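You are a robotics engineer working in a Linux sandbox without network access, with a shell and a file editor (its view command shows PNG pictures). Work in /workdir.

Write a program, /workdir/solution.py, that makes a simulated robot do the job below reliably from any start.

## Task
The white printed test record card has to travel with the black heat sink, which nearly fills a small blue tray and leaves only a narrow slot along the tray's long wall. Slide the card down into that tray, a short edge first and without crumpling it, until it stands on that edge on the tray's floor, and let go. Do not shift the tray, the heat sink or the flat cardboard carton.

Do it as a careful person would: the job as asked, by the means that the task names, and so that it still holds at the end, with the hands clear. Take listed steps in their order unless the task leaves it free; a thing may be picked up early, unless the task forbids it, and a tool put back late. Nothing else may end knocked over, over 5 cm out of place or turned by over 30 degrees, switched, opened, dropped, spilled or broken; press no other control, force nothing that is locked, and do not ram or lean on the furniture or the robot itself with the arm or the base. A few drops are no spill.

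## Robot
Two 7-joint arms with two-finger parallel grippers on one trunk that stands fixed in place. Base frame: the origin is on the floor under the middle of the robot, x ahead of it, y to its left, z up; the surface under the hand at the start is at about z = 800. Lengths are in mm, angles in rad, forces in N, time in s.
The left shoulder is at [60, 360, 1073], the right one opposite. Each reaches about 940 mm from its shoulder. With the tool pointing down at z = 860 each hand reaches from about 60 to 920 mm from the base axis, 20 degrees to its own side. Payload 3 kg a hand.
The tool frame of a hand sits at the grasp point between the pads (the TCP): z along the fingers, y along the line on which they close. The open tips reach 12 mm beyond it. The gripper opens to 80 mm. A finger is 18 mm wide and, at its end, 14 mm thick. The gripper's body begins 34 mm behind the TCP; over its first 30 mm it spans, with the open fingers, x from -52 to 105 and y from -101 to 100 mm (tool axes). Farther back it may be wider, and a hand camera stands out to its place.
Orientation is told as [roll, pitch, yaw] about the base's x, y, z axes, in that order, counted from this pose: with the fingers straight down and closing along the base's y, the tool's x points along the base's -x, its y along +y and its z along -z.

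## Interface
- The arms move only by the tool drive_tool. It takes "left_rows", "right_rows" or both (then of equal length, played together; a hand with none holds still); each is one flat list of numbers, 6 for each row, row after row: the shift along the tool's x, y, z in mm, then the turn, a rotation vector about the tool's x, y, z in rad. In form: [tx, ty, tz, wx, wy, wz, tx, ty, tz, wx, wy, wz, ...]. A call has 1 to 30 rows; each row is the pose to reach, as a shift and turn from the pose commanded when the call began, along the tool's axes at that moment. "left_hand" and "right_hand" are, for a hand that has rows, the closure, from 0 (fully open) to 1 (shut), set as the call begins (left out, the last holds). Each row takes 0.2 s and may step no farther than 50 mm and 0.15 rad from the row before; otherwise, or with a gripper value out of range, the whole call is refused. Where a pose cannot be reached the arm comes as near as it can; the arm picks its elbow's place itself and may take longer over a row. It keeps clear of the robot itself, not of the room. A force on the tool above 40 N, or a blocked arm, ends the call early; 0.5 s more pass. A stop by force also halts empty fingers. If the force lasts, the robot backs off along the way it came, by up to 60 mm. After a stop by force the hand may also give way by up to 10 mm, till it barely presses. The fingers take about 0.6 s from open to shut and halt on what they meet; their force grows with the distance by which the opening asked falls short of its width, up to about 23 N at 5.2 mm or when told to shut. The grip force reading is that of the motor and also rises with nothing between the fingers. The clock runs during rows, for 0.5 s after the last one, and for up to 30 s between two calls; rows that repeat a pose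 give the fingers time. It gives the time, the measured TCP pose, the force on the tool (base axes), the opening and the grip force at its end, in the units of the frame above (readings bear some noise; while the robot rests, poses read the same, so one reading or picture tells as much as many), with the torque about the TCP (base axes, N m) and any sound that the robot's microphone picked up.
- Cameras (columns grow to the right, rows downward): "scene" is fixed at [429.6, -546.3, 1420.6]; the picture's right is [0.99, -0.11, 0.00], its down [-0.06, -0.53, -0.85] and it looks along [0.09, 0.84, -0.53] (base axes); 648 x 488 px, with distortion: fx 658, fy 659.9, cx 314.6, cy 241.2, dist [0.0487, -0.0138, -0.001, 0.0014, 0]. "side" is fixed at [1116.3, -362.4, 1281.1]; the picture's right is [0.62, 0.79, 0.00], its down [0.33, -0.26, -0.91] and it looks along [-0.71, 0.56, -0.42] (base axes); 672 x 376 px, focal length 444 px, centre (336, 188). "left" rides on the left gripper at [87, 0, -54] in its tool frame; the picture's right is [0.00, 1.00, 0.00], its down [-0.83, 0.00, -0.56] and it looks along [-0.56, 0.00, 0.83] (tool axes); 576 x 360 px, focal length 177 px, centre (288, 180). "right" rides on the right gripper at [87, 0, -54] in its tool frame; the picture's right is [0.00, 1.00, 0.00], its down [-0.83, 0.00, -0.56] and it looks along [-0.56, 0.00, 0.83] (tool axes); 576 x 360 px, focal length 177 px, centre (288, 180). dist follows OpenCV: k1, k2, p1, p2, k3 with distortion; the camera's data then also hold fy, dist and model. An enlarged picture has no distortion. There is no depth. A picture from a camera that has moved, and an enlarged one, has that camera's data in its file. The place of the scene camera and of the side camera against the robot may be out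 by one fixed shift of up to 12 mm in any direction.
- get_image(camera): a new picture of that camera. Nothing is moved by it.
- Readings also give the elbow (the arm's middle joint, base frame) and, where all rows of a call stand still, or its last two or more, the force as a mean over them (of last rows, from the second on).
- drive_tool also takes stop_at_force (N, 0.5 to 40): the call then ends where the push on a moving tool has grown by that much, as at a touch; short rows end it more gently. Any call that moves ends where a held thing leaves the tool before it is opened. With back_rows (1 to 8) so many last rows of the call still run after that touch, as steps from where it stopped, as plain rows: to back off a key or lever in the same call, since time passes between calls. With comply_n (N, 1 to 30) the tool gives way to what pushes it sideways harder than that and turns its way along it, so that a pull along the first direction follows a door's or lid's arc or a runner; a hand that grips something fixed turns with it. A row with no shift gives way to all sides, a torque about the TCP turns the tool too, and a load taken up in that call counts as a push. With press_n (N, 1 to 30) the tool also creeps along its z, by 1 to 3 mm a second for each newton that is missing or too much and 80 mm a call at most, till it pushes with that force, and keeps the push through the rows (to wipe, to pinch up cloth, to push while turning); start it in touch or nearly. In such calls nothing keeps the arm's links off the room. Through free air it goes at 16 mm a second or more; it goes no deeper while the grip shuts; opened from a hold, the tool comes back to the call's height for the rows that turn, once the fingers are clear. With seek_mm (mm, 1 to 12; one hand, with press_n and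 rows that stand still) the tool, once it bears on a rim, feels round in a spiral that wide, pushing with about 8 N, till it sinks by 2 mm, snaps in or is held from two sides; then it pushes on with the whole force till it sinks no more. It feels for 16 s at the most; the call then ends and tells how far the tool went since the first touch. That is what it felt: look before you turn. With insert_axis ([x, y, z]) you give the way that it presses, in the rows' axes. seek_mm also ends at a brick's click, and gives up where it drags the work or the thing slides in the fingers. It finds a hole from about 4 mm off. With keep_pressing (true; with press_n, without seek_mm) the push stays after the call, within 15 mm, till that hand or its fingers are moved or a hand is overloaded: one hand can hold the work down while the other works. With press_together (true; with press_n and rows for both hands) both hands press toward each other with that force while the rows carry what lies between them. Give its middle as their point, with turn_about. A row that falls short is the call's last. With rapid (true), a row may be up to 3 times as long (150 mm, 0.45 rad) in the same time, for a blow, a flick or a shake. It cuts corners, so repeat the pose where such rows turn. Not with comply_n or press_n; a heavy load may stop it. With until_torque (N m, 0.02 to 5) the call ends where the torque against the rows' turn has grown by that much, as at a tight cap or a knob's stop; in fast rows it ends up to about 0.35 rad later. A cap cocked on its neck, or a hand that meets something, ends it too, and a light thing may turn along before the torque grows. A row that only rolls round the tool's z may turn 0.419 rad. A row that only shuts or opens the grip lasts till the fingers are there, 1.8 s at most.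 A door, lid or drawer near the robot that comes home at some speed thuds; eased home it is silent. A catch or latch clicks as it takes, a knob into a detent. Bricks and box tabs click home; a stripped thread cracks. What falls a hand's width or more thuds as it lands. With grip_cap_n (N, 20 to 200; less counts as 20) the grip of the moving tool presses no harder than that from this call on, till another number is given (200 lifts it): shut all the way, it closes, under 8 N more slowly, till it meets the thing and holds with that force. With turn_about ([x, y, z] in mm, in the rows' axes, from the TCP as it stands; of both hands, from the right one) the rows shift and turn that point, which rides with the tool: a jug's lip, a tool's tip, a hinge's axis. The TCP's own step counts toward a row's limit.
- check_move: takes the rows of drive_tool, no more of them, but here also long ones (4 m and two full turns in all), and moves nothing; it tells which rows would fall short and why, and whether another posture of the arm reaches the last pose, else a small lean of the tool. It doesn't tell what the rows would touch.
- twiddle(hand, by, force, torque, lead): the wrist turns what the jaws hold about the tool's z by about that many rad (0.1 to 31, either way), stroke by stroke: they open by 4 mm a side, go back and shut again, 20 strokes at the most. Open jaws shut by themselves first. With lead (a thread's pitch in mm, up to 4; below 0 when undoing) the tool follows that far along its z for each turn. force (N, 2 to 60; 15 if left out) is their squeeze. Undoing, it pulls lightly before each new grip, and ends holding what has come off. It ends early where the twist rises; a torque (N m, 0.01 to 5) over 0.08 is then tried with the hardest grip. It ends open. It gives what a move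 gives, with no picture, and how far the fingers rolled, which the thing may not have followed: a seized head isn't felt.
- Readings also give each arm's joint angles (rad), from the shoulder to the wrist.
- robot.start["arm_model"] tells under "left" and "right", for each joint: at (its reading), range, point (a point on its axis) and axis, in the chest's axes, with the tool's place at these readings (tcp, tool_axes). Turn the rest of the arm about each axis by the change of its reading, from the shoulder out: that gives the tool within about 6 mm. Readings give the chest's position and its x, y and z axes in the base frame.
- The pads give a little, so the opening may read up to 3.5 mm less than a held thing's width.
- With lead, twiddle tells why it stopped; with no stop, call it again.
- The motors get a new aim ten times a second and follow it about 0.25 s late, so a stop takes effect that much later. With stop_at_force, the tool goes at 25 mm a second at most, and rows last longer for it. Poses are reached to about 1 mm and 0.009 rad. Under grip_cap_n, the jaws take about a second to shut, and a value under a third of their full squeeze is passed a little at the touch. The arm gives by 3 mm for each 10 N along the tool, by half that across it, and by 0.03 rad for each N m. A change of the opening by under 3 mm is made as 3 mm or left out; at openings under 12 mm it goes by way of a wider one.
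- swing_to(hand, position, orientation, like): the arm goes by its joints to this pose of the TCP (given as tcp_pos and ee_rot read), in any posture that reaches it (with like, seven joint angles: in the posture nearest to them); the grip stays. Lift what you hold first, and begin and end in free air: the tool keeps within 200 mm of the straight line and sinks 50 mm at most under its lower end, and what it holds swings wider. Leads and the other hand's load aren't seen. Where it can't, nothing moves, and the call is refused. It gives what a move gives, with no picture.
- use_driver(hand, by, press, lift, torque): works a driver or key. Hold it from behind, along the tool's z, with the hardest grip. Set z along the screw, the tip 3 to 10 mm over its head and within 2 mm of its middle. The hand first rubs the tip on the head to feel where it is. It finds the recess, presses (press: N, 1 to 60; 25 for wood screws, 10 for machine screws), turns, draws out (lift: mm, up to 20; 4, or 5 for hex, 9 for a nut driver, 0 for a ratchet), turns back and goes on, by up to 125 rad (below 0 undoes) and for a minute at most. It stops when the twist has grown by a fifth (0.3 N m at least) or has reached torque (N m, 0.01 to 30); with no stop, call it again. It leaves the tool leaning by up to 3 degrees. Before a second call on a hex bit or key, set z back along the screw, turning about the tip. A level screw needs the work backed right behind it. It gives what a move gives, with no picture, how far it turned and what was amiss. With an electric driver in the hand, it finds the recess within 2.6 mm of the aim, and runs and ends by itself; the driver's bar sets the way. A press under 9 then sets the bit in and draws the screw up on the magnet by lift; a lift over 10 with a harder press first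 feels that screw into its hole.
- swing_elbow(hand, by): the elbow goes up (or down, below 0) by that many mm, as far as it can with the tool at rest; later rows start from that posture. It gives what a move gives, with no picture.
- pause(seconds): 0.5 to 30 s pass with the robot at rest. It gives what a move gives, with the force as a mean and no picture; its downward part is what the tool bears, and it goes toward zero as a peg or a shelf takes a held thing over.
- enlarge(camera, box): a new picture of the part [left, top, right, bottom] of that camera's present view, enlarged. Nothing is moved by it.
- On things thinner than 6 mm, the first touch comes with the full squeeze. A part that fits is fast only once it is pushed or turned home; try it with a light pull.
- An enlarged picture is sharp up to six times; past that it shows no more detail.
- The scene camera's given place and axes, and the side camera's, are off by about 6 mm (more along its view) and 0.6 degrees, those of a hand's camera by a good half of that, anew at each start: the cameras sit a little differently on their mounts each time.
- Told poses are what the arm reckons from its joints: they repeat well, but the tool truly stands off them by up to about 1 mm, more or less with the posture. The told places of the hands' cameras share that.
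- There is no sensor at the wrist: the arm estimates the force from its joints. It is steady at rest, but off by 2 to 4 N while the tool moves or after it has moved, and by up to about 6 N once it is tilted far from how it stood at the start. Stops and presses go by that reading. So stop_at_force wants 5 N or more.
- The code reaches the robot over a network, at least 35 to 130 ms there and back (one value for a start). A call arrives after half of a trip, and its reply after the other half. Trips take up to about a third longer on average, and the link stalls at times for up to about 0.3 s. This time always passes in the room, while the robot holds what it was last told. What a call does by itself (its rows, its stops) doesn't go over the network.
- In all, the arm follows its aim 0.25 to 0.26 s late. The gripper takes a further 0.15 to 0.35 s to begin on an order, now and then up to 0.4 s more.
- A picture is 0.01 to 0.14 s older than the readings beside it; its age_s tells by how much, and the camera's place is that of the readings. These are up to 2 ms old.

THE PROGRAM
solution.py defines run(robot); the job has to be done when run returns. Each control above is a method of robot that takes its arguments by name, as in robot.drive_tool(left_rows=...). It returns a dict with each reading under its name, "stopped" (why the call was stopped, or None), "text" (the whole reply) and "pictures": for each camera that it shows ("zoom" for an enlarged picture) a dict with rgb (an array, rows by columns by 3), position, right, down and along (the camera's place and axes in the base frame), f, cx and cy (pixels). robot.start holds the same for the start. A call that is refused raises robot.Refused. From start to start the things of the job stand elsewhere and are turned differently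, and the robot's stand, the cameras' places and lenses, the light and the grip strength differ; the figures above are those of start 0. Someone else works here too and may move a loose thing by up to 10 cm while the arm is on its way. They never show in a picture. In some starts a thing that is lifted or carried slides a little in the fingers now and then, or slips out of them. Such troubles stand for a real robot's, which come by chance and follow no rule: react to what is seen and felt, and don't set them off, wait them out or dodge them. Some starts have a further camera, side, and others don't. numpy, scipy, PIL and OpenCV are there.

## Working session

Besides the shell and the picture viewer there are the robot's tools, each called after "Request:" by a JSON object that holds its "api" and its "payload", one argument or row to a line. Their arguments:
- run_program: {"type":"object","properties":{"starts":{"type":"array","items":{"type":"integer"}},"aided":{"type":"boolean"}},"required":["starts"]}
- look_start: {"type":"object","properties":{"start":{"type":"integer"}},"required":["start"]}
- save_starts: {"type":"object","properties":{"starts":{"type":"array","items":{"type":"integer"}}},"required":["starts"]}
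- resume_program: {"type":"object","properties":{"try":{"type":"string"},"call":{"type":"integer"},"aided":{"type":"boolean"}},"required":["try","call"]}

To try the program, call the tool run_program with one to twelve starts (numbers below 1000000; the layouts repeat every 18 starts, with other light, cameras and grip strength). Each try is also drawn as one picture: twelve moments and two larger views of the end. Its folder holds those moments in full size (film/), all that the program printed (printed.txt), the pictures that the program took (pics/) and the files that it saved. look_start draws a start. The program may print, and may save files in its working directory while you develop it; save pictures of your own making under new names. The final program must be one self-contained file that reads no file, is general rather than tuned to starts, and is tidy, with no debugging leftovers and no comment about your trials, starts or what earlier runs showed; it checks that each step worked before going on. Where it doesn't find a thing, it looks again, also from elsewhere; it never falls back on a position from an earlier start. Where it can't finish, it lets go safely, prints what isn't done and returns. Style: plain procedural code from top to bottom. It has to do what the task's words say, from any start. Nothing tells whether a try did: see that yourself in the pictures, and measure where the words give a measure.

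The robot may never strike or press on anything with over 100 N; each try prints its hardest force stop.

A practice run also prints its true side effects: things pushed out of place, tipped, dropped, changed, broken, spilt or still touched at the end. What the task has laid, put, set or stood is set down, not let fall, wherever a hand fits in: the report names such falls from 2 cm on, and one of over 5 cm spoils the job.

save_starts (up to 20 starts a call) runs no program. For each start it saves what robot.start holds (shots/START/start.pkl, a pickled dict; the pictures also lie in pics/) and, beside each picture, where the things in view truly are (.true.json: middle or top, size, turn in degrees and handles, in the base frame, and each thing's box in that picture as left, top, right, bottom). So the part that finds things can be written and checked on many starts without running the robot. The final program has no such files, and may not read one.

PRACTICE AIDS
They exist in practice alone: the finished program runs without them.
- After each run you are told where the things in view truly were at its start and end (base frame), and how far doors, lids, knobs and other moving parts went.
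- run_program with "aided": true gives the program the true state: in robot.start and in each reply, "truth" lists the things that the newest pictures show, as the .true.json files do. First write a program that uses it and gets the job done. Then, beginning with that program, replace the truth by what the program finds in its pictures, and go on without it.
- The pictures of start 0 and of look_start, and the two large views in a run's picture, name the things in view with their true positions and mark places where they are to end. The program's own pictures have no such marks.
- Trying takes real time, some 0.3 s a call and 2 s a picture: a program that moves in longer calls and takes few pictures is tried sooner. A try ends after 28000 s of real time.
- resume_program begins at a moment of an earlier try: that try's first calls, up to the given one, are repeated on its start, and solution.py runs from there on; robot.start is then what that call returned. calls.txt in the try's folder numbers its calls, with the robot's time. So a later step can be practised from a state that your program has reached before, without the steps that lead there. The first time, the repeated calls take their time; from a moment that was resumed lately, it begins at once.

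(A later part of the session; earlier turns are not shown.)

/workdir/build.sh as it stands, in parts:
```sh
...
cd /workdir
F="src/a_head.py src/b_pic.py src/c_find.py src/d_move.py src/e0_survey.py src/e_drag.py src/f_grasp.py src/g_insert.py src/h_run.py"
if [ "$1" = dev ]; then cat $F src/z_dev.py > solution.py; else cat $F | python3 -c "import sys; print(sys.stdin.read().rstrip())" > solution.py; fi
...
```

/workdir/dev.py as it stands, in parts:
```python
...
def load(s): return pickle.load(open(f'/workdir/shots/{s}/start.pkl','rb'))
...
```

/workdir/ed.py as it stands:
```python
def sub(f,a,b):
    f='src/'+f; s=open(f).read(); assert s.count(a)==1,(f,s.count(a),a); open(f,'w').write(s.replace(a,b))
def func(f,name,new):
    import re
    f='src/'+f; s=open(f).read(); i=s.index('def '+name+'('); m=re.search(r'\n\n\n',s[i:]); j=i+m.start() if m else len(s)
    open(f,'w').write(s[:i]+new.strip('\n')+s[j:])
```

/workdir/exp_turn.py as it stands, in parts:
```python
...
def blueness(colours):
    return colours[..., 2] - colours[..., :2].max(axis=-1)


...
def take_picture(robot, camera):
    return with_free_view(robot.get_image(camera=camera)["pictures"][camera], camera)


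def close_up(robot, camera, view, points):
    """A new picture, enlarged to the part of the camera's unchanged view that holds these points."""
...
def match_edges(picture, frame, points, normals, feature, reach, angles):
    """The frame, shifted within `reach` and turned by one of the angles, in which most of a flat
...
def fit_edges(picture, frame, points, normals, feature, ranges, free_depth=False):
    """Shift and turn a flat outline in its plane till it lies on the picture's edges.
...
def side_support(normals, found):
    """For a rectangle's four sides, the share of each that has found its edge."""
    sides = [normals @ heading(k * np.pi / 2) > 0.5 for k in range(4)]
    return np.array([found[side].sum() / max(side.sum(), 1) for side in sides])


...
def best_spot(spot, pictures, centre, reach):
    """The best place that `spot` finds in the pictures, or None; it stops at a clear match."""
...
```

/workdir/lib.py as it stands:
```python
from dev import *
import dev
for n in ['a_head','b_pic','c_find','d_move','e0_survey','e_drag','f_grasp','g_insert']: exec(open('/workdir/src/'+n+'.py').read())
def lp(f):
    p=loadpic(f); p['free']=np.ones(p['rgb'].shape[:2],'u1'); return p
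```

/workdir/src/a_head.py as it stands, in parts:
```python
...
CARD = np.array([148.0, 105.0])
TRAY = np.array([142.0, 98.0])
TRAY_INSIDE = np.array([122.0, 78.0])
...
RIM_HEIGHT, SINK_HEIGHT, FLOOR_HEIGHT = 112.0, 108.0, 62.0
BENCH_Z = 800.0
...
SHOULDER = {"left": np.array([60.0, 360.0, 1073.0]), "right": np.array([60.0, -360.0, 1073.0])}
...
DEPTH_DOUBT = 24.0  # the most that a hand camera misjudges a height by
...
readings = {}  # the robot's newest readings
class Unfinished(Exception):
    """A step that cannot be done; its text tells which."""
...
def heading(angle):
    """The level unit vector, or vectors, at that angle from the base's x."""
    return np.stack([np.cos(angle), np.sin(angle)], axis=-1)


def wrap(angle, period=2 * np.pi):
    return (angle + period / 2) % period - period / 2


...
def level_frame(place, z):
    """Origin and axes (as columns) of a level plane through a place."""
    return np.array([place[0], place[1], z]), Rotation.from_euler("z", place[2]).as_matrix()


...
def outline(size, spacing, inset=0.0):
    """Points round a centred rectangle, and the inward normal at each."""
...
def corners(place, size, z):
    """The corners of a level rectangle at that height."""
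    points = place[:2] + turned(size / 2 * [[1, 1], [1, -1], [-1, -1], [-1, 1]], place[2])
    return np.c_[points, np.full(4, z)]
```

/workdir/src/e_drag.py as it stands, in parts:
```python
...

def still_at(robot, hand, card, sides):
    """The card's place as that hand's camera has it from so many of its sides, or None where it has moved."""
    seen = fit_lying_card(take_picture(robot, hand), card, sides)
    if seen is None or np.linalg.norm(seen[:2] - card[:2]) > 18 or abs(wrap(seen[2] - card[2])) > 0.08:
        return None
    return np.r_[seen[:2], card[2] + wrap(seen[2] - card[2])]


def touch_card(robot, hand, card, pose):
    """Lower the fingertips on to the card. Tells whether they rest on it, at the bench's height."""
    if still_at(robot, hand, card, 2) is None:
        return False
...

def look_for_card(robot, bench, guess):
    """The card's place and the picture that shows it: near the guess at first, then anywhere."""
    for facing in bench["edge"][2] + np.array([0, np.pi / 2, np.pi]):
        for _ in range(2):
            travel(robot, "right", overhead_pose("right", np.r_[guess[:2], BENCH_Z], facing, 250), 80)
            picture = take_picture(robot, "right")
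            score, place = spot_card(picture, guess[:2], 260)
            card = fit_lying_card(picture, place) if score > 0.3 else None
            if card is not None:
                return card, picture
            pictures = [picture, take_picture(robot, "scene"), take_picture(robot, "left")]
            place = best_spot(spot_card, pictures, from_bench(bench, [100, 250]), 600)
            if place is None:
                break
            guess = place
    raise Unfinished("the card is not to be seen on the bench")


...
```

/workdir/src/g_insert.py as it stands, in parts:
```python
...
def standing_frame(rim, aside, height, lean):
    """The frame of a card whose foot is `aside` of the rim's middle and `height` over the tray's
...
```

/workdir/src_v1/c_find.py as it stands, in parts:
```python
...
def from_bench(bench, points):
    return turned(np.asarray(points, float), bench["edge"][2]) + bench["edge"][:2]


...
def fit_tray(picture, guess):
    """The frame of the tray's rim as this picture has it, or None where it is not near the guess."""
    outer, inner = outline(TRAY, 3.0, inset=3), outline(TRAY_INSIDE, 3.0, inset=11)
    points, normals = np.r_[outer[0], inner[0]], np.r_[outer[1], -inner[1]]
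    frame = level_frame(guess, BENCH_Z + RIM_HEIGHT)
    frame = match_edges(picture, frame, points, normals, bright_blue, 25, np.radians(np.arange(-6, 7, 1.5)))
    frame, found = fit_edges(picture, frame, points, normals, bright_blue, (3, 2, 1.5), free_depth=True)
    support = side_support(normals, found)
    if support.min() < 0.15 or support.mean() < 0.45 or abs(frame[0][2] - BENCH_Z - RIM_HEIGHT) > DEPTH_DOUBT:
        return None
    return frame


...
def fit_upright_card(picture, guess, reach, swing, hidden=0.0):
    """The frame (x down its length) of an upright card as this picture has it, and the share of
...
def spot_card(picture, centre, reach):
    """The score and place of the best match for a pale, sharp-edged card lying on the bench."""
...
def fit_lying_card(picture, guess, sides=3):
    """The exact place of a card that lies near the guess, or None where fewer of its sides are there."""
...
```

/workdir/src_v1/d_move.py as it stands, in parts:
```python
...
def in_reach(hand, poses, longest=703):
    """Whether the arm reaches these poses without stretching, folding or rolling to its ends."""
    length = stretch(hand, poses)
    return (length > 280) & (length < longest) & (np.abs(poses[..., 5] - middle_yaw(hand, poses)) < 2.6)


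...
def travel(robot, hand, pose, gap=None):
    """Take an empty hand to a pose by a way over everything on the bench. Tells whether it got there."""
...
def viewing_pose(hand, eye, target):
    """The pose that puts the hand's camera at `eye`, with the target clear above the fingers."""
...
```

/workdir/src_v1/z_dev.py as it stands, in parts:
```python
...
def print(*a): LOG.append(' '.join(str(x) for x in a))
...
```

```bash
cd /workdir && cut -c1-150 runs/024_start543/log.txt | sed -n 30,130p; cat mkzoom.py; cat t9.py
```

```text
    drag right 62.0 [26.    0.   -0.79  0.  ] 6 6 tall 0
  drive e0.5/0.005 r t=30.1 uvz 622.0 401.9 843.1 [0.005 0.005 0.136] F [-3.0, 2.1, 2.1] gap 62.0 q [0.15, 0.74, 0.17, 1.6, -0.15, 0.83, 0.24] el 1252
    [get_image right] true card uvz 625 375 800 yaw -127 tilt 0 z [800.0, 800.0]
    lying card uv 626.1 376.5 yaw 53.0
  drive e0.6/0.005 r t=31.2 uvz 622.1 401.5 820.4 [-0.002  0.003  0.145] F [-1.2, 1.2, 0.6] gap 62.0 q [0.16, 0.78, 0.16, 1.59, -0.16, 0.79, 0.25] el 
  drive e12.3/0.002 r t=32.7 uvz 623.0 402.8 812.9 [-0.002  0.002  0.14 ] F [-0.4, 3.0, 1.8] gap 62.0 q [0.16, 0.79, 0.16, 1.58, -0.16, 0.78, 0.25] el
    [get_image right] true card uvz 625 376 800 yaw -127 tilt 0 z [800.0, 800.0]
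    lying card uv 625.0 381.7 yaw 52.9
  drive e0.9/0.012 r t=34.2 uvz 622.8 402.6 812.6 [ 0.    -0.012  0.139] F [-4.4, 0.6, 16.2] gap 62.0 q [0.16, 0.79, 0.16, 1.6, -0.16, 0.76, 0.25] el 
  drive e2.9/0.007 r t=36.2 uvz 619.1 367.1 812.6 [ 0.002 -0.005  0.   ] F [1.5, 5.1, 16.9] gap 61.7 q [0.16, 0.7, 0.13, 1.75, -0.13, 0.69, 0.36] el 1
  drive e11.5/0.010 r t=37.4 uvz 618.6 363.5 836.7 [-0.002  0.005 -0.01 ] F [-1.4, 0.5, 0.1] gap 62.0 q [0.15, 0.65, 0.13, 1.77, -0.12, 0.74, 0.36] el
  drive e1.1/0.004 r t=40.4 uvz 614.8 338.7 989.8 [ 0.     0.087 -0.796] F [-1.9, 0.7, 0.7] gap 79.9 q [0.19, 0.36, 0.06, 1.78, 0.06, 1.04, 1.01] el 1
    [get_image right] true card uvz 618 339 800 yaw -134 tilt 0 z [800.0, 800.0]
    lying card uv 619.5 340.1 yaw 44.9
    edge v 315.6 ang -45.40 
  drive e0.4/0.004 l t=45.7 uvz 93.8 546.9 1096.5 [-0.003 -0.796 -1.574] F [-1.2, 0.4, -0.3] gap 79.9 q [0.82, -0.72, -0.93, 2.55, 0.27, 1.08, -1.69] 
    [get_image left] true card uvz 618 339 800 yaw -134 tilt 0 z [800.0, 800.0]
    [enlarge left] true card uvz 618 339 800 yaw -134 tilt 0 z [800.0, 800.0]
    tray 230.3 431.5 915.8 yaw -44.76
  drive e0.5/0.004 r t=49.7 uvz 619.8 235.2 889.9 [ 1.574 -0.004 -0.785] F [-2.0, 1.9, -0.9] gap 39.9 q [-0.23, 0.44, 0.11, 2.44, 2.2, 1.38, -1.39] el
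    [get_image right] true card uvz 618 339 800 yaw -134 tilt 0 z [800.0, 800.0]
    lying card uv 619.0 347.8 yaw 45.1
  drive e0.9/0.004 r t=51.0 uvz 618.4 239.3 800.1 [ 1.575 -0.002 -0.782] F [-3.1, 0.3, -0.8] gap 39.9 q [-0.23, 0.72, 0.09, 2.3, 2.19, 1.45, -1.51] el
  drive e0.9/0.007 r t=53.8 uvz 619.0 293.2 799.6 [ 1.564  0.003 -0.791] F [-1.4, 2.2, -0.3] gap 39.9 q [-0.17, 0.76, 0.14, 2.19, 2.28, 1.36, -1.48] e
  drive e0.7/0.003 r t=55.6 uvz 619.9 293.8 800.3 [ 1.573  0.    -0.782] F [-3.4, 1.2, -0.5] gap 0.0 q [-0.17, 0.76, 0.14, 2.18, 2.26, 1.37, -1.48] el
  drive e0.6/0.002 r t=56.8 uvz 619.2 293.9 824.4 [ 1.571  0.    -0.783] F [-0.5, 1.2, -0.9] gap 0.0 q [-0.18, 0.69, 0.15, 2.22, 2.27, 1.35, -1.46] el
  drive e3.4/0.006 r t=66.2 uvz 236.7 404.7 1082.2 [ 0.     0.003 -0.787] F [-0.1, 1.1, -1.4] gap 0.0 q [0.97, 0.21, -0.09, 1.77, 0.02, 1.16, 1.65] el
    [enlarge left] true card uvz 235 404 1036 yaw -52 tilt 90 z [962.0, 1111.0]
    tray 231.8 430.6 915.0 yaw -44.77
    upright 237.3 402.4 1039.4 rot -1.0 lean -0.0 support 0.95
  drive e0.8/0.005 r t=68.5 uvz 230.0 400.6 1045.8 [-0.005 -0.011 -0.778] F [-2.7, 1.4, 1.0] gap 0.0 q [0.97, 0.23, -0.08, 1.83, 0.01, 1.09, 1.67] el 
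    [enlarge left] true card uvz 229 400 1000 yaw 73 tilt 90 z [926.0, 1074.0]
    tray 231.6 430.7 915.1 yaw -44.73
    upright 231.7 397.7 1003.2 rot -0.2 lean 0.3 support 0.98
  drive e0.6/0.002 r t=71.4 uvz 230.4 401.6 1006.9 [ 0.002 -0.014 -0.779] F [-1.9, 0.6, 0.5] gap 0.0 q [0.97, 0.27, -0.08, 1.88, 0.01, 0.99, 1.67] el 
    [enlarge left] true card uvz 229 402 961 yaw 161 tilt 90 z [887.0, 1035.0]
    upright 232.1 399.0 963.9 rot -0.1 lean -0.1 support 0.88
  drive e0.6/0.005 r t=73.2 uvz 230.2 411.2 988.3 [-0.04  -0.019 -0.785] F [-2.2, 0.6, 1.3] gap 0.0 q [0.97, 0.34, -0.08, 1.82, 0.01, 1.02, 1.67] el 1
    [enlarge left] true card uvz 230 409 942 yaw 60 tilt 92 z [868.0, 1017.0]
    upright 231.8 406.8 945.2 rot 0.1 lean 2.3 support 0.77
  drive e0.4/0.005 r t=74.2 uvz 229.9 411.6 983.6 [-0.049 -0.016 -0.775] F [-0.9, 0.8, 0.9] gap 0.0 q [1.01, 0.35, -0.12, 1.82, 0.04, 1.03, 1.65] el 1
    [enlarge left] true card uvz 228 409 938 yaw 55 tilt 93 z [863.0, 1012.0]
    upright 231.1 406.2 926.8 rot 0.1 lean 2.8 support 0.72
  drive e1.0/0.005 r t=76.4 uvz 234.3 402.7 1080.6 [-0.005 -0.003 -0.785] F [-1.4, 1.1, 0.3] gap 0.0 q [1.0, 0.21, -0.12, 1.77, 0.02, 1.17, 1.66] el 1
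    [enlarge left] true card uvz 233 402 1035 yaw -6 tilt 90 z [961.0, 1110.0]
    tray 231.7 430.8 915.2 yaw -44.73
    upright 235.6 399.8 1038.3 rot -0.6 lean 0.3 support 0.95
  drive e0.6/0.004 r t=78.8 uvz 230.7 401.2 1045.4 [ 0.    -0.014 -0.777] F [-1.8, -0.8, 0.4] gap 0.0 q [1.0, 0.23, -0.11, 1.84, 0.01, 1.08, 1.66] el 
    [enlarge left] true card uvz 230 401 1000 yaw 139 tilt 90 z [926.0, 1074.0]
    tray 231.4 430.9 915.2 yaw -44.76
    upright 232.2 398.7 1003.0 rot 0.0 lean -0.0 support 0.96
  drive e1.0/0.004 r t=81.7 uvz 229.5 401.9 1007.4 [ 0.    -0.014 -0.785] F [-1.9, -0.4, 1.3] gap 0.0 q [1.0, 0.27, -0.11, 1.88, 0.02, 0.99, 1.67] el 
    [enlarge left] true card uvz 229 402 961 yaw 141 tilt 90 z [887.0, 1036.0]
    upright 230.8 399.4 963.9 rot -0.2 lean 0.0 support 0.87
  drive e0.9/0.005 r t=83.5 uvz 229.5 410.9 988.9 [-0.04  -0.016 -0.778] F [-2.7, 3.0, 1.4] gap 0.0 q [0.99, 0.34, -0.1, 1.82, 0.03, 1.02, 1.66] el 13
    [enlarge left] true card uvz 229 409 943 yaw 54 tilt 92 z [869.0, 1017.0]
    upright 230.9 406.7 946.0 rot -0.2 lean 2.3 support 0.77
  drive e0.7/0.003 r t=84.8 uvz 230.4 411.8 983.6 [-0.044 -0.023 -0.78 ] F [1.2, -1.4, 1.1] gap 0.0 q [0.99, 0.35, -0.1, 1.82, 0.02, 1.02, 1.66] el 13
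    [enlarge left] true card uvz 230 409 938 yaw 63 tilt 92 z [863.0, 1013.0]
    upright 231.7 406.8 927.4 rot 0.3 lean 2.5 support 0.72
  drive e0.8/0.005 r t=87.0 uvz 235.7 401.8 1081.1 [-0.005  0.005 -0.779] F [-0.7, 0.5, -0.2] gap 0.0 q [0.97, 0.21, -0.1, 1.78, 0.03, 1.17, 1.64] el 
    [enlarge left] true card uvz 233 402 1035 yaw -26 tilt 90 z [961.0, 1110.0]
    tray 231.5 430.5 915.2 yaw -44.50
    upright 236.6 399.4 1038.6 rot -1.0 lean 0.3 support 0.94
  drive e0.2/0.004 r t=89.2 uvz 230.0 400.6 1045.8 [ 0.004 -0.017 -0.778] F [-1.6, 0.8, 1.6] gap 0.0 q [0.98, 0.23, -0.09, 1.84, 0.0, 1.07, 1.67] el 1
    [enlarge left] true card uvz 228 401 1000 yaw 158 tilt 90 z [925.0, 1074.0]
    tray 231.7 430.7 915.1 yaw -44.76
    upright 231.7 398.1 1003.0 rot 0.1 lean -0.2 support 0.95
  drive e0.7/0.004 r t=92.1 uvz 229.7 401.4 1006.3 [ 0.004 -0.017 -0.778] F [-3.2, 0.6, 0.8] gap 0.0 q [0.98, 0.27, -0.09, 1.89, 0.0, 0.99, 1.67] el 1
    [enlarge left] true card uvz 229 402 961 yaw 159 tilt 90 z [886.0, 1035.0]
    upright 231.3 398.8 963.5 rot 0.0 lean -0.2 support 0.87
  drive e0.4/0.006 r t=94.0 uvz 230.4 411.5 988.4 [-0.051 -0.016 -0.785] F [-2.2, 1.0, 0.2] gap 0.0 q [0.97, 0.35, -0.08, 1.81, 0.02, 1.04, 1.66] el 1
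    [enlarge left] true card uvz 230 409 943 yaw 53 tilt 93 z [869.0, 1017.0]
    upright 232.2 406.6 945.9 rot -0.1 lean 2.9 support 0.77
  drive e0.5/0.006 r t=95.2 uvz 229.9 411.2 983.5 [-0.051 -0.016 -0.785] F [-2.6, 0.2, 1.4] gap 0.0 q [0.97, 0.35, -0.08, 1.82, 0.02, 1.03, 1.66] el 1
    [enlarge left] true card uvz 229 409 938 yaw 53 tilt 93 z [864.0, 1012.0]
    upright 231.3 405.6 927.7 rot 0.1 lean 2.9 support 0.72
  drive e0.6/0.003 r t=97.4 uvz 235.1 401.6 1080.8 [ 0.     0.002 -0.778] F [-1.2, 0.1, -0.7] gap 0.0 q [0.96, 0.2, -0.08, 1.78, 0.02, 1.16, 1.65] el 
    [enlarge left] true card uvz 233 402 1035 yaw -52 tilt 90 z [961.0, 1110.0]
    tray 231.6 430.9 915.2 yaw -44.72
    upright 236.2 399.1 1038.3 rot -0.8 lean 0.0 support 0.93
  drive e1.1/0.005 r t=99.7 uvz 230.6 402.3 1046.2 [ 0.005 -0.01  -0.778] F [0.1, 2.1, 0.6] gap 0.0 q [0.96, 0.23, -0.07, 1.84, 0.0, 1.07, 1.67] el 13
    [enlarge left] true card uvz 229 402 1000 yaw -150 tilt 90 z [926.0, 1075.0]
    tray 231.6 430.8 915.2 yaw -44.79
    upright 231.9 399.5 1003.6 rot -0.3 lean -0.3 support 0.97
  drive e0.5/0.003 r t=102.6 uvz 230.1 401.4 1006.7 [ 0.003 -0.016 -0.785] F [-0.4, 0.8, 1.8] gap 0.0 q [0.96, 0.27, -0.07, 1.89, 0.0, 0.99, 1.68] el 
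    [enlarge left] true card uvz 229 402 961 yaw 163 tilt 90 z [886.0, 1035.0]
    upright 231.8 398.5 963.6 rot -0.1 lean -0.2 support 0.89
  drive e0.9/0.002 r t=104.4 uvz 230.7 412.1 988.8 [-0.047 -0.018 -0.782] F [-0.8, 0.4, 1.5] gap 0.0 q [1.0, 0.35, -0.12, 1.81, 0.03, 1.03, 1.66] el 1
    [enlarge left] true card uvz 230 409 943 yaw 56 tilt 93 z [869.0, 1017.0]
    upright 231.7 407.1 945.8 rot -0.0 lean 2.7 support 0.77
  drive e1.3/0.002 r t=105.7 uvz 229.2 411.5 983.6 [-0.047 -0.018 -0.782] F [-1.9, 1.4, 2.3] gap 0.0 q [1.0, 0.35, -0.12, 1.82, 0.03, 1.02, 1.66] el 1
    [enlarge left] true card uvz 228 409 938 yaw 56 tilt 93 z [864.0, 1013.0]
    upright 231.0 405.9 926.5 rot 0.1 lean 2.7 support 0.76
  drive e0.7/0.006 r t=107.9 uvz 235.5 402.3 1080.7 [ 0.006 -0.002 -0.777] F [-1.8, 1.4, 0.3] gap 0.0 q [0.99, 0.2, -0.11, 1.78, 0.02, 1.15, 1.65] el 
  drive e2.0/0.004 r t=117.4 uvz 618.9 292.0 825.3 [ 1.567 -0.002 -0.787] F [-2.1, 1.2, -1.0] gap 0.0 q [-0.3, 0.7, 0.27, 2.22, 2.23, 1.29, -1.5] el 1
  drive e1.1/0.005 r t=119.0 uvz 618.7 294.9 801.4 [ 1.571  0.005 -0.784] F [-3.3, 2.5, -0.2] gap 0.0 q [-0.29, 0.78, 0.26, 2.18, 2.22, 1.31, -1.51] e
  drive e0.7/0.002 r t=121.5 uvz 618.9 294.8 800.7 [ 1.571  0.007 -0.784] F [-2.3, 2.9, 0.1] gap 39.9 q [-0.29, 0.78, 0.26, 2.18, 2.22, 1.31, -1.52] e
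  drive e0.7/0.004 r t=124.5 uvz 619.1 276.0 1009.2 [ 0.77   0.    -0.789] F [-2.7, 1.6, -1.5] gap 39.9 q [-0.17, 0.05, 0.37, 2.31, 1.32, 0.39, -0.18]
    [enlarge left] true card uvz 617 341 800 yaw -134 tilt 0 z [800.0, 800.0]
    tray 230.5 431.4 915.8 yaw -44.76
from lib import *
import glob,re,pickle,os
U2=np.array([1,-1])/2**.5; V2=np.array([1,1])/2**.5
S=[]
for d in sorted(glob.glob('runs/0*_start*')):
    if int(d[5:8])<9 or not os.path.exists(d+'/log.txt'): continue
    L=open(d+'/log.txt').read().split('\n')
    m=re.match(r'true tray (\S+) (\S+)',L[0])
    if not m: continue
    tray=np.r_[float(m[1])*U2+float(m[2])*V2,-np.pi/4]
    pics=sorted(glob.glob(d+'/pics/*zoom.png')); items=[]; pose=None; gap=80; guess=None; over=False
    for i,l in enumerate(L):
        m=re.match(r'  drive \S+ r t=\S+ uvz (\S+) (\S+) (\S+) \[(.*?)\] .* gap ([\d.]+)',l)
        if m: pose=np.r_[float(m[1])*U2+float(m[2])*V2,float(m[3]),[float(x) for x in m[4].split()]]; gap=float(m[5])
        m=re.match(r'    \[enlarge left\] true card uvz (\S+) (\S+) (\S+) yaw (\S+) tilt (\S+)',l)
        if m: items.append(dict(pose=pose,gap=gap,card=np.r_[float(m[1])*U2+float(m[2])*V2,float(m[3])],tilt=float(m[5]),tray=tray,guess=guess,line=i))
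        if l.startswith('    sink') and 'None' not in l:
            m=re.match(r'    tray (\S+) (\S+) (\S+) yaw (\S+)',L[i-1]); guess=np.r_[float(m[1])*U2+float(m[2])*V2,np.radians(float(m[4]))]
    if len(items)!=len(pics): print('skip',d,len(items),len(pics)); continue
    for it,p in zip(items,pics):
        P=lp(p); it.update(name=p,pic=P,kind='over' if P['position'][2]>1090 else 'watch' if it['card'][2]<802 else 'held' if it['gap']<1 else 'end'); S.append(it)
pickle.dump(S,open('/tmp/zoom.pkl','wb')); import collections; print(collections.Counter(s['kind'] for s in S))
from lib import *
import pickle,sys
S=pickle.load(open('/tmp/zoom.pkl','rb'))
def draw(pic,frame,points,found):
    im=cv2.resize(pic['rgb'],None,fx=1.5,fy=1.5).copy()
    px=(project(pic,frame[0]+points@frame[1][:,:2].T)+.5)*1.5
    for p,f in zip(px,found): cv2.circle(im,(int(p[0]),int(p[1])),2,(0,255,0) if f else (255,0,0),-1)
    return im
ims=[]
for s in S:
    if s['name'].endswith(('550/pics/042_zoom.png','550/pics/075_zoom.png')):
        picture=s['pic']
        outer, inner = outline(TRAY, 3.0, inset=3), outline(TRAY_INSIDE, 3.0, inset=11)
        points, normals = np.r_[outer[0], inner[0]], np.r_[outer[1], -inner[1]]
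        frame = level_frame(s['guess'], BENCH_Z + RIM_HEIGHT)
        frame = match_edges(picture, frame, points, normals, bright_blue, 25, np.radians(np.arange(-6, 7, 1.5)))
        print(frame[0]@U,frame[0]@V)
        frame, found = fit_edges(picture, frame, points, normals, bright_blue, (3, 2, 1.5), free_depth=True)
        print(frame[0]@U,frame[0]@V,frame[0][2],side_support(normals,found)); ims.append(draw(picture,frame,points,found))
    if s['name'].endswith(('543/pics/055_zoom.png','543/pics/057_zoom.png')):
        readings['right_tcp_pos']=s['pose'][:3]; readings['right_ee_rot']=s['pose'][3:]
        hold = np.array([0, 0, CARD[0] / 2 - GRIP_DEPTH]), np.array([[0.0, -1, 0], [0, 0, -1], [1, 0, 0]])
        g=held_frame(hold); g=(s['card']+[0,-3,3],g[1])
        f,sup=fit_upright_card(s['pic'],g,20,0.2,hidden=60); print(f[0]-s['card'],sup)
        points, normals = outline(CARD, 3.0, inset=3)
        ims.append(draw(s['pic'],f,points,points[:,0]<14))
montage(ims,2,'pics/o.png')
```

```bash
cd /workdir && ls -la /tmp/zoom.pkl; nproc; cat > t10.py <<'EOF'
from lib import *
import pickle,sys
from multiprocessing import Pool
S=pickle.load(open('/tmp/zoom.pkl','rb'))
def f2(c): return c[...,1]*np.clip(blueness(c)/40,0,1)
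def f3(c): return c[...,2]*np.clip(blueness(c)/30,0,1)*0.5
def job(i):
    s=S[i]; out=[]
    if s['guess'] is None: g=s['tray']
    else: g=s['guess']
    for feat in (bright_blue,f2,f3):
        picture=s['pic']
        outer, inner = outline(TRAY, 3.0, inset=3), outline(TRAY_INSIDE, 3.0, inset=11)
        points, normals = np.r_[outer[0], inner[0]], np.r_[outer[1], -inner[1]]
        frame = level_frame(g, BENCH_Z + RIM_HEIGHT)
        frame = match_edges(picture, frame, points, normals, feat, 25, np.radians(np.arange(-6, 7, 1.5)))
        frame, found = fit_edges(picture, frame, points, normals, feat, (3, 2, 1.5), free_depth=True)
        out.append(np.r_[frame[0]-np.r_[s['tray'][:2],912],np.sort(side_support(normals,found))])
    return out
if __name__=='__main__':
    cv2.setNumThreads(1)
    R=np.array(Pool(4).map(job,range(len(S))))
    pickle.dump(R,open('/tmp/R.pkl','wb'))
    for k,n in enumerate(('bright_blue','f2','f3')):
        for kind in ('over','watch','held','end'):
            m=np.array([s['kind']==kind for s in S]); r=R[m,k]
            print(n,kind,m.sum(),'err max %.1f'%np.linalg.norm(r[:,:3],axis=1).max(),'sorted support min',r[:,3:].min(0).round(2),'p5',np.percentile(r[:,3:],5,axis=0).round(2),'mean min %.2f'%r[:,3:].mean(1).min())
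EOF
time python3 t10.py
```

```text
-rw-r--r-- 1 agent agent 436619502 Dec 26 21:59 /tmp/zoom.pkl
2
bright_blue over 70 err max 33.9 sorted support min [0.2  0.43 0.96 0.96] p5 [0.93 1.   1.   1.  ] mean min 0.64
bright_blue watch 73 err max 45.1 sorted support min [0.05 0.46 0.73 0.77] p5 [0.14 0.63 0.96 1.  ] mean min 0.51
bright_blue held 325 err max 45.2 sorted support min [0.11 0.54 0.63 0.92] p5 [0.44 0.57 0.85 0.94] mean min 0.59
bright_blue end 58 err max 44.8 sorted support min [0.26 0.55 0.63 0.92] p5 [0.46 0.59 0.83 0.92] mean min 0.68
f2 over 70 err max 33.6 sorted support min [0.22 0.23 0.27 0.33] p5 [1. 1. 1. 1.] mean min 0.26
f2 watch 73 err max 45.4 sorted support min [0.1  0.41 0.81 0.85] p5 [0.43 0.81 0.9  1.  ] mean min 0.54
f2 held 325 err max 44.8 sorted support min [0.37 0.41 0.52 0.54] p5 [0.44 0.52 0.63 0.94] mean min 0.47
f2 end 58 err max 44.8 sorted support min [0.43 0.5  0.62 0.85] p5 [0.47 0.55 0.63 0.92] mean min 0.66
f3 over 70 err max 36.8 sorted support min [0.15 0.37 0.41 0.42] p5 [1. 1. 1. 1.] mean min 0.34
f3 watch 73 err max 44.8 sorted support min [0.01 0.35 0.79 0.79] p5 [0.27 0.66 0.89 0.99] mean min 0.49
f3 held 325 err max 44.6 sorted support min [0.07 0.46 0.55 0.87] p5 [0.38 0.52 0.6  0.94] mean min 0.51
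f3 end 58 err max 44.6 sorted support min [0.35 0.48 0.57 0.9 ] p5 [0.44 0.51 0.6  0.92] mean min 0.61
real	1m27.059s
user	2m49.158s
sys	0m2.723s
```

```bash
cd /workdir && cat > t11.py <<'EOF'
from lib import *
import pickle
S=pickle.load(open('/tmp/zoom.pkl','rb')); R=pickle.load(open('/tmp/R.pkl','rb'))
for s,r in zip(S,R):
    e=np.linalg.norm(r[:,:3],axis=1)
    if e.max()>12 or r[0,3]<0.2: print(s['name'],s['kind'],e.round(1),r[0].round(2))
EOF
python3 t11.py; grep -l TRAYMOVED runs/*/log.txt
```

```text
runs/009_start1/pics/064_zoom.png held [10.6 11.3 12.1] [-0.18  9.88  3.87  0.52  0.62  0.94  0.98]
runs/009_start1/pics/067_zoom.png held [11.  11.2 12.1] [-0.15 10.22  4.    0.6   0.65  0.94  0.96]
runs/009_start1/pics/078_zoom.png end [11.3 11.2 12.3] [-0.28 10.51  4.17  0.57  0.62  0.94  0.96]
runs/009_start2/pics/051_zoom.png held [10.6 12.8 11.7] [-0.36 -0.09 10.62  0.93  1.    1.    1.  ]
runs/009_start2/pics/053_zoom.png held [10.1 18.8 11.1] [-0.22 -1.03 10.02  0.59  1.    1.    1.  ]
runs/009_start2/pics/056_zoom.png held [10.  13.2 11.1] [-0.12 -0.79  9.98  0.56  0.6   0.88  0.98]
runs/009_start2/pics/058_zoom.png held [10.4 23.3 11.4] [-0.03 -0.18 10.44  0.59  0.61  0.94  0.96]
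runs/009_start7/pics/156_zoom.png watch [26.7 26.5 25.7] [-24.78  -9.31  -3.52   0.07   0.46   0.73   0.77]
runs/009_start7/pics/159_zoom.png over [33.9 33.6 36.8] [-31.25  -8.43  -9.98   0.2    0.43   0.96   0.96]
runs/009_start7/pics/166_zoom.png watch [45.1 45.4 44.8] [-41.44 -17.76  -2.23   0.35   0.63   0.92   1.  ]
runs/009_start7/pics/176_zoom.png held [45.2 44.4 44.2] [-40.46 -19.88  -3.19   0.9    0.95   1.     1.  ]
runs/009_start7/pics/178_zoom.png held [45.2 44.6 44.4] [-40.21 -20.41  -3.43   0.67   0.83   0.94   1.  ]
runs/009_start7/pics/180_zoom.png held [44.8 44.8 44.6] [-40.87 -18.27  -2.36   0.61   0.61   0.98   0.98]
runs/009_start7/pics/183_zoom.png held [44.7 44.8 44.3] [-41.08 -17.5   -2.05   0.44   0.54   0.63   1.  ]
runs/009_start7/pics/190_zoom.png end [44.8 44.8 44.6] [-41.03 -17.89  -2.11   0.56   0.63   0.63   1.  ]
runs/010_start49/pics/052_zoom.png held [ 9.1 12.1  8.5] [2.68 2.06 8.45 0.96 1.   1.   1.  ]
runs/011_start102/pics/041_zoom.png watch [4.4 6.  5.2] [ 1.47 -3.36  2.48  0.18  1.    1.    1.  ]
runs/022_start374/pics/064_zoom.png watch [12.6 11.5 12.3] [-1.28  7.46 10.11  0.96  0.99  1.    1.  ]
runs/022_start374/pics/075_zoom.png watch [12.5 13.7 14.3] [-1.12  7.43 10.02  0.98  1.    1.    1.  ]
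runs/022_start374/pics/083_zoom.png watch [12.7 12.2 12.9] [-1.18  7.57 10.13  0.96  0.96  1.    1.  ]
runs/022_start374/pics/105_zoom.png watch [12.9 11.7 12.4] [-1.17  7.72 10.32  0.92  0.99  1.    1.  ]
runs/022_start374/pics/116_zoom.png held [12.4 13.9 14.6] [-0.99  7.25 10.02  0.94  0.99  1.    1.  ]
runs/022_start374/pics/118_zoom.png held [12.3 11.9 14. ] [-0.81  7.16  9.94  0.96  1.    1.    1.  ]
runs/022_start374/pics/120_zoom.png held [12.2 12.3 12.8] [-0.81  7.13  9.88  0.6   0.61  0.92  1.  ]
runs/022_start374/pics/122_zoom.png held [12.3 12.4 12.9] [-0.88  7.11 10.    0.62  0.65  0.94  0.96]
runs/022_start374/pics/125_zoom.png held [12.2 12.3 12.8] [-0.72  7.01  9.92  0.59  0.61  0.87  0.96]
runs/022_start374/pics/132_zoom.png end [12.3 12.2 12.8] [-0.65  7.15  9.94  0.59  0.6   0.92  0.94]
runs/024_start550/pics/042_zoom.png watch [6.3 5.5 6.4] [-5.83  1.6  -1.89  0.05  0.62  0.96  1.  ]
runs/024_start550/pics/053_zoom.png watch [5.8 5.2 5.9] [-5.3   1.39 -1.83  0.05  0.62  0.98  1.  ]
runs/024_start550/pics/064_zoom.png watch [5.6 5.  5.8] [-5.09  1.59 -1.74  0.06  0.62  1.    1.  ]
runs/024_start550/pics/091_zoom.png held [5.5 4.1 5.5] [-5.01  2.04 -0.93  0.11  0.62  0.67  0.96]
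runs/024_start550/pics/094_zoom.png held [5.3 4.2 5. ] [-4.81  1.83 -1.15  0.12  0.59  0.71  0.98]
runs/024_start550/pics/096_zoom.png held [4.9 4.2 4.7] [-4.49  1.23 -1.48  0.15  0.65  0.92  1.  ]
runs/024_start551/pics/056_zoom.png held [ 9.3 11.8 12.5] [0.03 9.12 1.69 0.76 0.98 1.   1.  ]
runs/009_start7/log.txt
```

```bash
cd /workdir && cp -r src src_bak_2215 && cat > p1.py <<'EOF'
from ed import *
sub('c_find.py','''    support = side_support(normals, found)
    if support.min() < 0.15 or support.mean() < 0.45 or abs(frame[0][2] - BENCH_Z - RIM_HEIGHT) > DEPTH_DOUBT:
''','''    support = np.sort(side_support(normals, found))
    if support[1] < 0.35 or support.mean() < 0.5 or abs(frame[0][2] - BENCH_Z - RIM_HEIGHT) > DEPTH_DOUBT:
''')
func('d_move.py','overhead_pose','''
def overhead_pose(hand, target, facing, height, slant=0.35):
    """A pose that looks down on the target, drawn toward the shoulder as far as the reach demands."""
    back = SHOULDER[hand][:2] - target[:2]
    for retreat in range(0, 500, 20):
        eye = target[:2] - slant * height * heading(facing) + retreat * back / np.linalg.norm(back)
        pose = viewing_pose(hand, np.r_[eye, target[2] + height], target)
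        if in_reach(hand, pose):
            break
    return pose
''')
func('e_drag.py','still_at','''
def still_at(robot, hand, card, sides):
    """The card's place as that hand's camera has it from so many of its sides, or None where it has moved."""
    view = take_picture(robot, hand)
    seen = fit_lying_card(view, card, sides)
    if seen is None:
        seen = fit_lying_card(close_up(robot, hand, view, corners(card, CARD + 25, BENCH_Z)), card, sides)
    if seen is None or np.linalg.norm(seen[:2] - card[:2]) > 18 or abs(wrap(seen[2] - card[2])) > 0.08:
        return None
    return np.r_[seen[:2], card[2] + wrap(seen[2] - card[2])]
''')
func('e_drag.py','look_for_card','''
def find_lying_card(picture, guess):
    score, place = spot_card(picture, guess[:2], 260)
    return fit_lying_card(picture, place) if score > 0.3 else None


def look_for_card(robot, bench, guess):
    """The card's place and a wide picture of it: near the guess at first, then anywhere. An enlarged
    picture is exposed anew, and shows edges that glare hides in the wide one."""
    for turn, height, slant in ((0, 250, 0.35), (np.pi / 2, 200, 1.2), (0, 170, 1.0), (np.pi, 250, 0.35)):
        for _ in range(2):
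            spot = np.r_[guess[:2], BENCH_Z]
            travel(robot, "right", overhead_pose("right", spot, bench["edge"][2] + turn, height, slant), 80)
            view = take_picture(robot, "right")
            card = find_lying_card(view, guess)
            if card is None:
                around = corners(np.r_[guess[:2], bench["edge"][2]], np.full(2, CARD[0] + 60), BENCH_Z)
                card = find_lying_card(close_up(robot, "right", view, around), guess)
            if card is not None:
                return card, view
            pictures = [view, take_picture(robot, "scene"), take_picture(robot, "left")]
            place = best_spot(spot_card, pictures, from_bench(bench, [100, 250]), 600)
            if place is None:
                break
            guess, moved = place, np.linalg.norm(place[:2] - guess[:2])
            if moved < 20:
                break
    raise Unfinished("the card is not to be seen on the bench")
''')
EOF
python3 p1.py; cat > t12.py <<'EOF'
from lib import *
import pickle
S=pickle.load(open('/tmp/zoom.pkl','rb'))
# margins of stands_in_slot on the end pictures
for s in S:
    if s['kind']!='end' or s['guess'] is None or 'start7/' in s['name']: continue
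    readings['right_tcp_pos']=s['pose'][:3]; readings['right_ee_rot']=s['pose'][3:]
    picture=s['pic']; tray=s['guess']; 
    rim=fit_tray(picture,tray)
    if rim is None: print(s['name'],'no rim'); continue
    sink_face=7.5-30
    wall, depth = -TRAY_INSIDE[1] / 2, RIM_HEIGHT - FLOOR_HEIGHT
    best=0;n=0
    for aside in np.linspace(sink_face - 1, wall + 1, 8):
        for lean in np.arctan2([sink_face - aside, wall - aside], [SINK_HEIGHT - FLOOR_HEIGHT, depth]):
            expected = standing_frame(rim, aside, 0, lean)
            frame, support = fit_upright_card(picture, expected, 10, 0.025, hidden=depth + 10)
            off = np.abs((frame[0] - expected[0]) @ expected[1])
            if off[0] < 4 and off[1] < 11:
                best=max(best,support); n+=support>0.7
    print(s['name'],'z',s['card'][2],'tilt',s['tilt'],'best %.2f'%best,n)
EOF
time python3 t12.py
```

```text
runs/009_start1/pics/078_zoom.png z 936.0 tilt 94.0 best 0.97 3
runs/009_start10/pics/093_zoom.png z 936.0 tilt 93.0 best 0.91 1
runs/009_start11/pics/069_zoom.png z 936.0 tilt 95.0 best 1.00 2
runs/009_start12/pics/079_zoom.png z 936.0 tilt 95.0 best 1.00 2
runs/009_start2/pics/069_zoom.png z 936.0 tilt 93.0 best 0.88 1
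runs/009_start3/pics/070_zoom.png z 936.0 tilt 95.0 best 1.00 2
runs/009_start4/pics/081_zoom.png z 936.0 tilt 95.0 best 1.00 3
runs/009_start5/pics/065_zoom.png z 936.0 tilt 95.0 best 1.00 2
runs/009_start6/pics/060_zoom.png z 936.0 tilt 95.0 best 1.00 3
runs/009_start8/pics/071_zoom.png z 936.0 tilt 95.0 best 0.99 2
runs/010_start13/pics/071_zoom.png z 936.0 tilt 94.0 best 1.00 3
runs/010_start15/pics/120_zoom.png z 936.0 tilt 84.0 best 0.89 2
runs/010_start17/pics/070_zoom.png z 936.0 tilt 93.0 best 1.00 2
runs/010_start25/pics/083_zoom.png z 936.0 tilt 95.0 best 1.00 2
runs/010_start28/pics/096_zoom.png z 936.0 tilt 95.0 best 0.98 2
runs/010_start30/pics/082_zoom.png z 936.0 tilt 94.0 best 1.00 3
runs/010_start32/pics/074_zoom.png z 936.0 tilt 94.0 best 1.00 3
runs/010_start34/pics/071_zoom.png z 936.0 tilt 94.0 best 1.00 3
runs/010_start40/pics/081_zoom.png z 936.0 tilt 96.0 best 1.00 3
runs/010_start49/pics/069_zoom.png z 936.0 tilt 96.0 best 1.00 3
runs/010_start9/pics/069_zoom.png z 936.0 tilt 95.0 best 1.00 2
runs/011_start100/pics/072_zoom.png z 936.0 tilt 95.0 best 1.00 2
runs/011_start101/pics/069_zoom.png z 936.0 tilt 94.0 best 1.00 3
runs/011_start102/pics/071_zoom.png z 936.0 tilt 93.0 best 1.00 2
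runs/011_start103/pics/071_zoom.png z 936.0 tilt 95.0 best 1.00 2
runs/011_start104/pics/085_zoom.png z 935.0 tilt 97.0 best 1.00 2
runs/011_start105/pics/053_zoom.png z 936.0 tilt 95.0 best 1.00 3
runs/011_start106/pics/084_zoom.png z 936.0 tilt 96.0 best 0.88 2
runs/011_start15/pics/065_zoom.png z 936.0 tilt 95.0 best 1.00 2
runs/011_start33/pics/062_zoom.png z 936.0 tilt 94.0 best 0.94 2
runs/011_start40/pics/067_zoom.png z 936.0 tilt 96.0 best 1.00 3
runs/011_start51/pics/064_zoom.png z 936.0 tilt 95.0 best 1.00 2
runs/011_start69/pics/054_zoom.png z 936.0 tilt 94.0 best 1.00 3
runs/022_start361/pics/067_zoom.png z 936.0 tilt 95.0 best 1.00 2
runs/022_start362/pics/080_zoom.png z 935.0 tilt 97.0 best 1.00 3
runs/022_start364/pics/078_zoom.png z 936.0 tilt 94.0 best 1.00 3
runs/022_start367/pics/079_zoom.png z 936.0 tilt 95.0 best 1.00 3
runs/022_start369/pics/068_zoom.png z 936.0 tilt 95.0 best 0.98 2
runs/022_start370/pics/070_zoom.png z 936.0 tilt 95.0 best 1.00 2
runs/022_start371/pics/088_zoom.png z 936.0 tilt 95.0 best 1.00 2
runs/022_start372/pics/064_zoom.png z 936.0 tilt 95.0 best 0.98 3
runs/022_start373/pics/055_zoom.png z 933.0 tilt 73.0 best 1.00 3
runs/022_start374/pics/132_zoom.png z 936.0 tilt 95.0 best 0.91 1
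runs/022_start376/pics/073_zoom.png z 936.0 tilt 93.0 best 0.98 2
runs/022_start377/pics/092_zoom.png z 936.0 tilt 95.0 best 1.00 2
runs/024_start540/pics/065_zoom.png z 936.0 tilt 95.0 best 1.00 2
runs/024_start541/pics/065_zoom.png z 936.0 tilt 96.0 best 1.00 3
runs/024_start543/pics/172_zoom.png z 936.0 tilt 95.0 best 0.96 2
runs/024_start546/pics/073_zoom.png z 936.0 tilt 95.0 best 0.90 2
runs/024_start547/pics/081_zoom.png z 936.0 tilt 93.0 best 0.99 2
runs/024_start548/pics/065_zoom.png z 936.0 tilt 93.0 best 1.00 3
runs/024_start550/pics/104_zoom.png z 936.0 tilt 95.0 best 1.00 2
runs/024_start551/pics/074_zoom.png z 936.0 tilt 95.0 best 1.00 2
runs/024_start552/pics/079_zoom.png z 936.0 tilt 93.0 best 0.82 2
runs/024_start554/pics/083_zoom.png z 936.0 tilt 95.0 best 0.98 2
runs/024_start555/pics/072_zoom.png z 936.0 tilt 95.0 best 0.96 2
real	0m44.323s
user	0m43.196s
sys	0m1.296s
```

```bash
cd /workdir && python3 t9.py
```

```text
[-0.25593479 -2.73314745  3.1846205 ] 0.7634408602150538
[  0.12951844  -4.17480472 -12.25787654] 0.7526881720430108
202.38541093851242 532.3706427623384
204.0417841759248 530.2096845124114 910.1109848593978 [0.96153846 1.         0.61538462 0.04878049]
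202.38748630394696 532.2748410133609
205.2240983489858 530.6139380571764 910.0672593048483 [0.96153846 1.         0.96153846 0.37804878]
```

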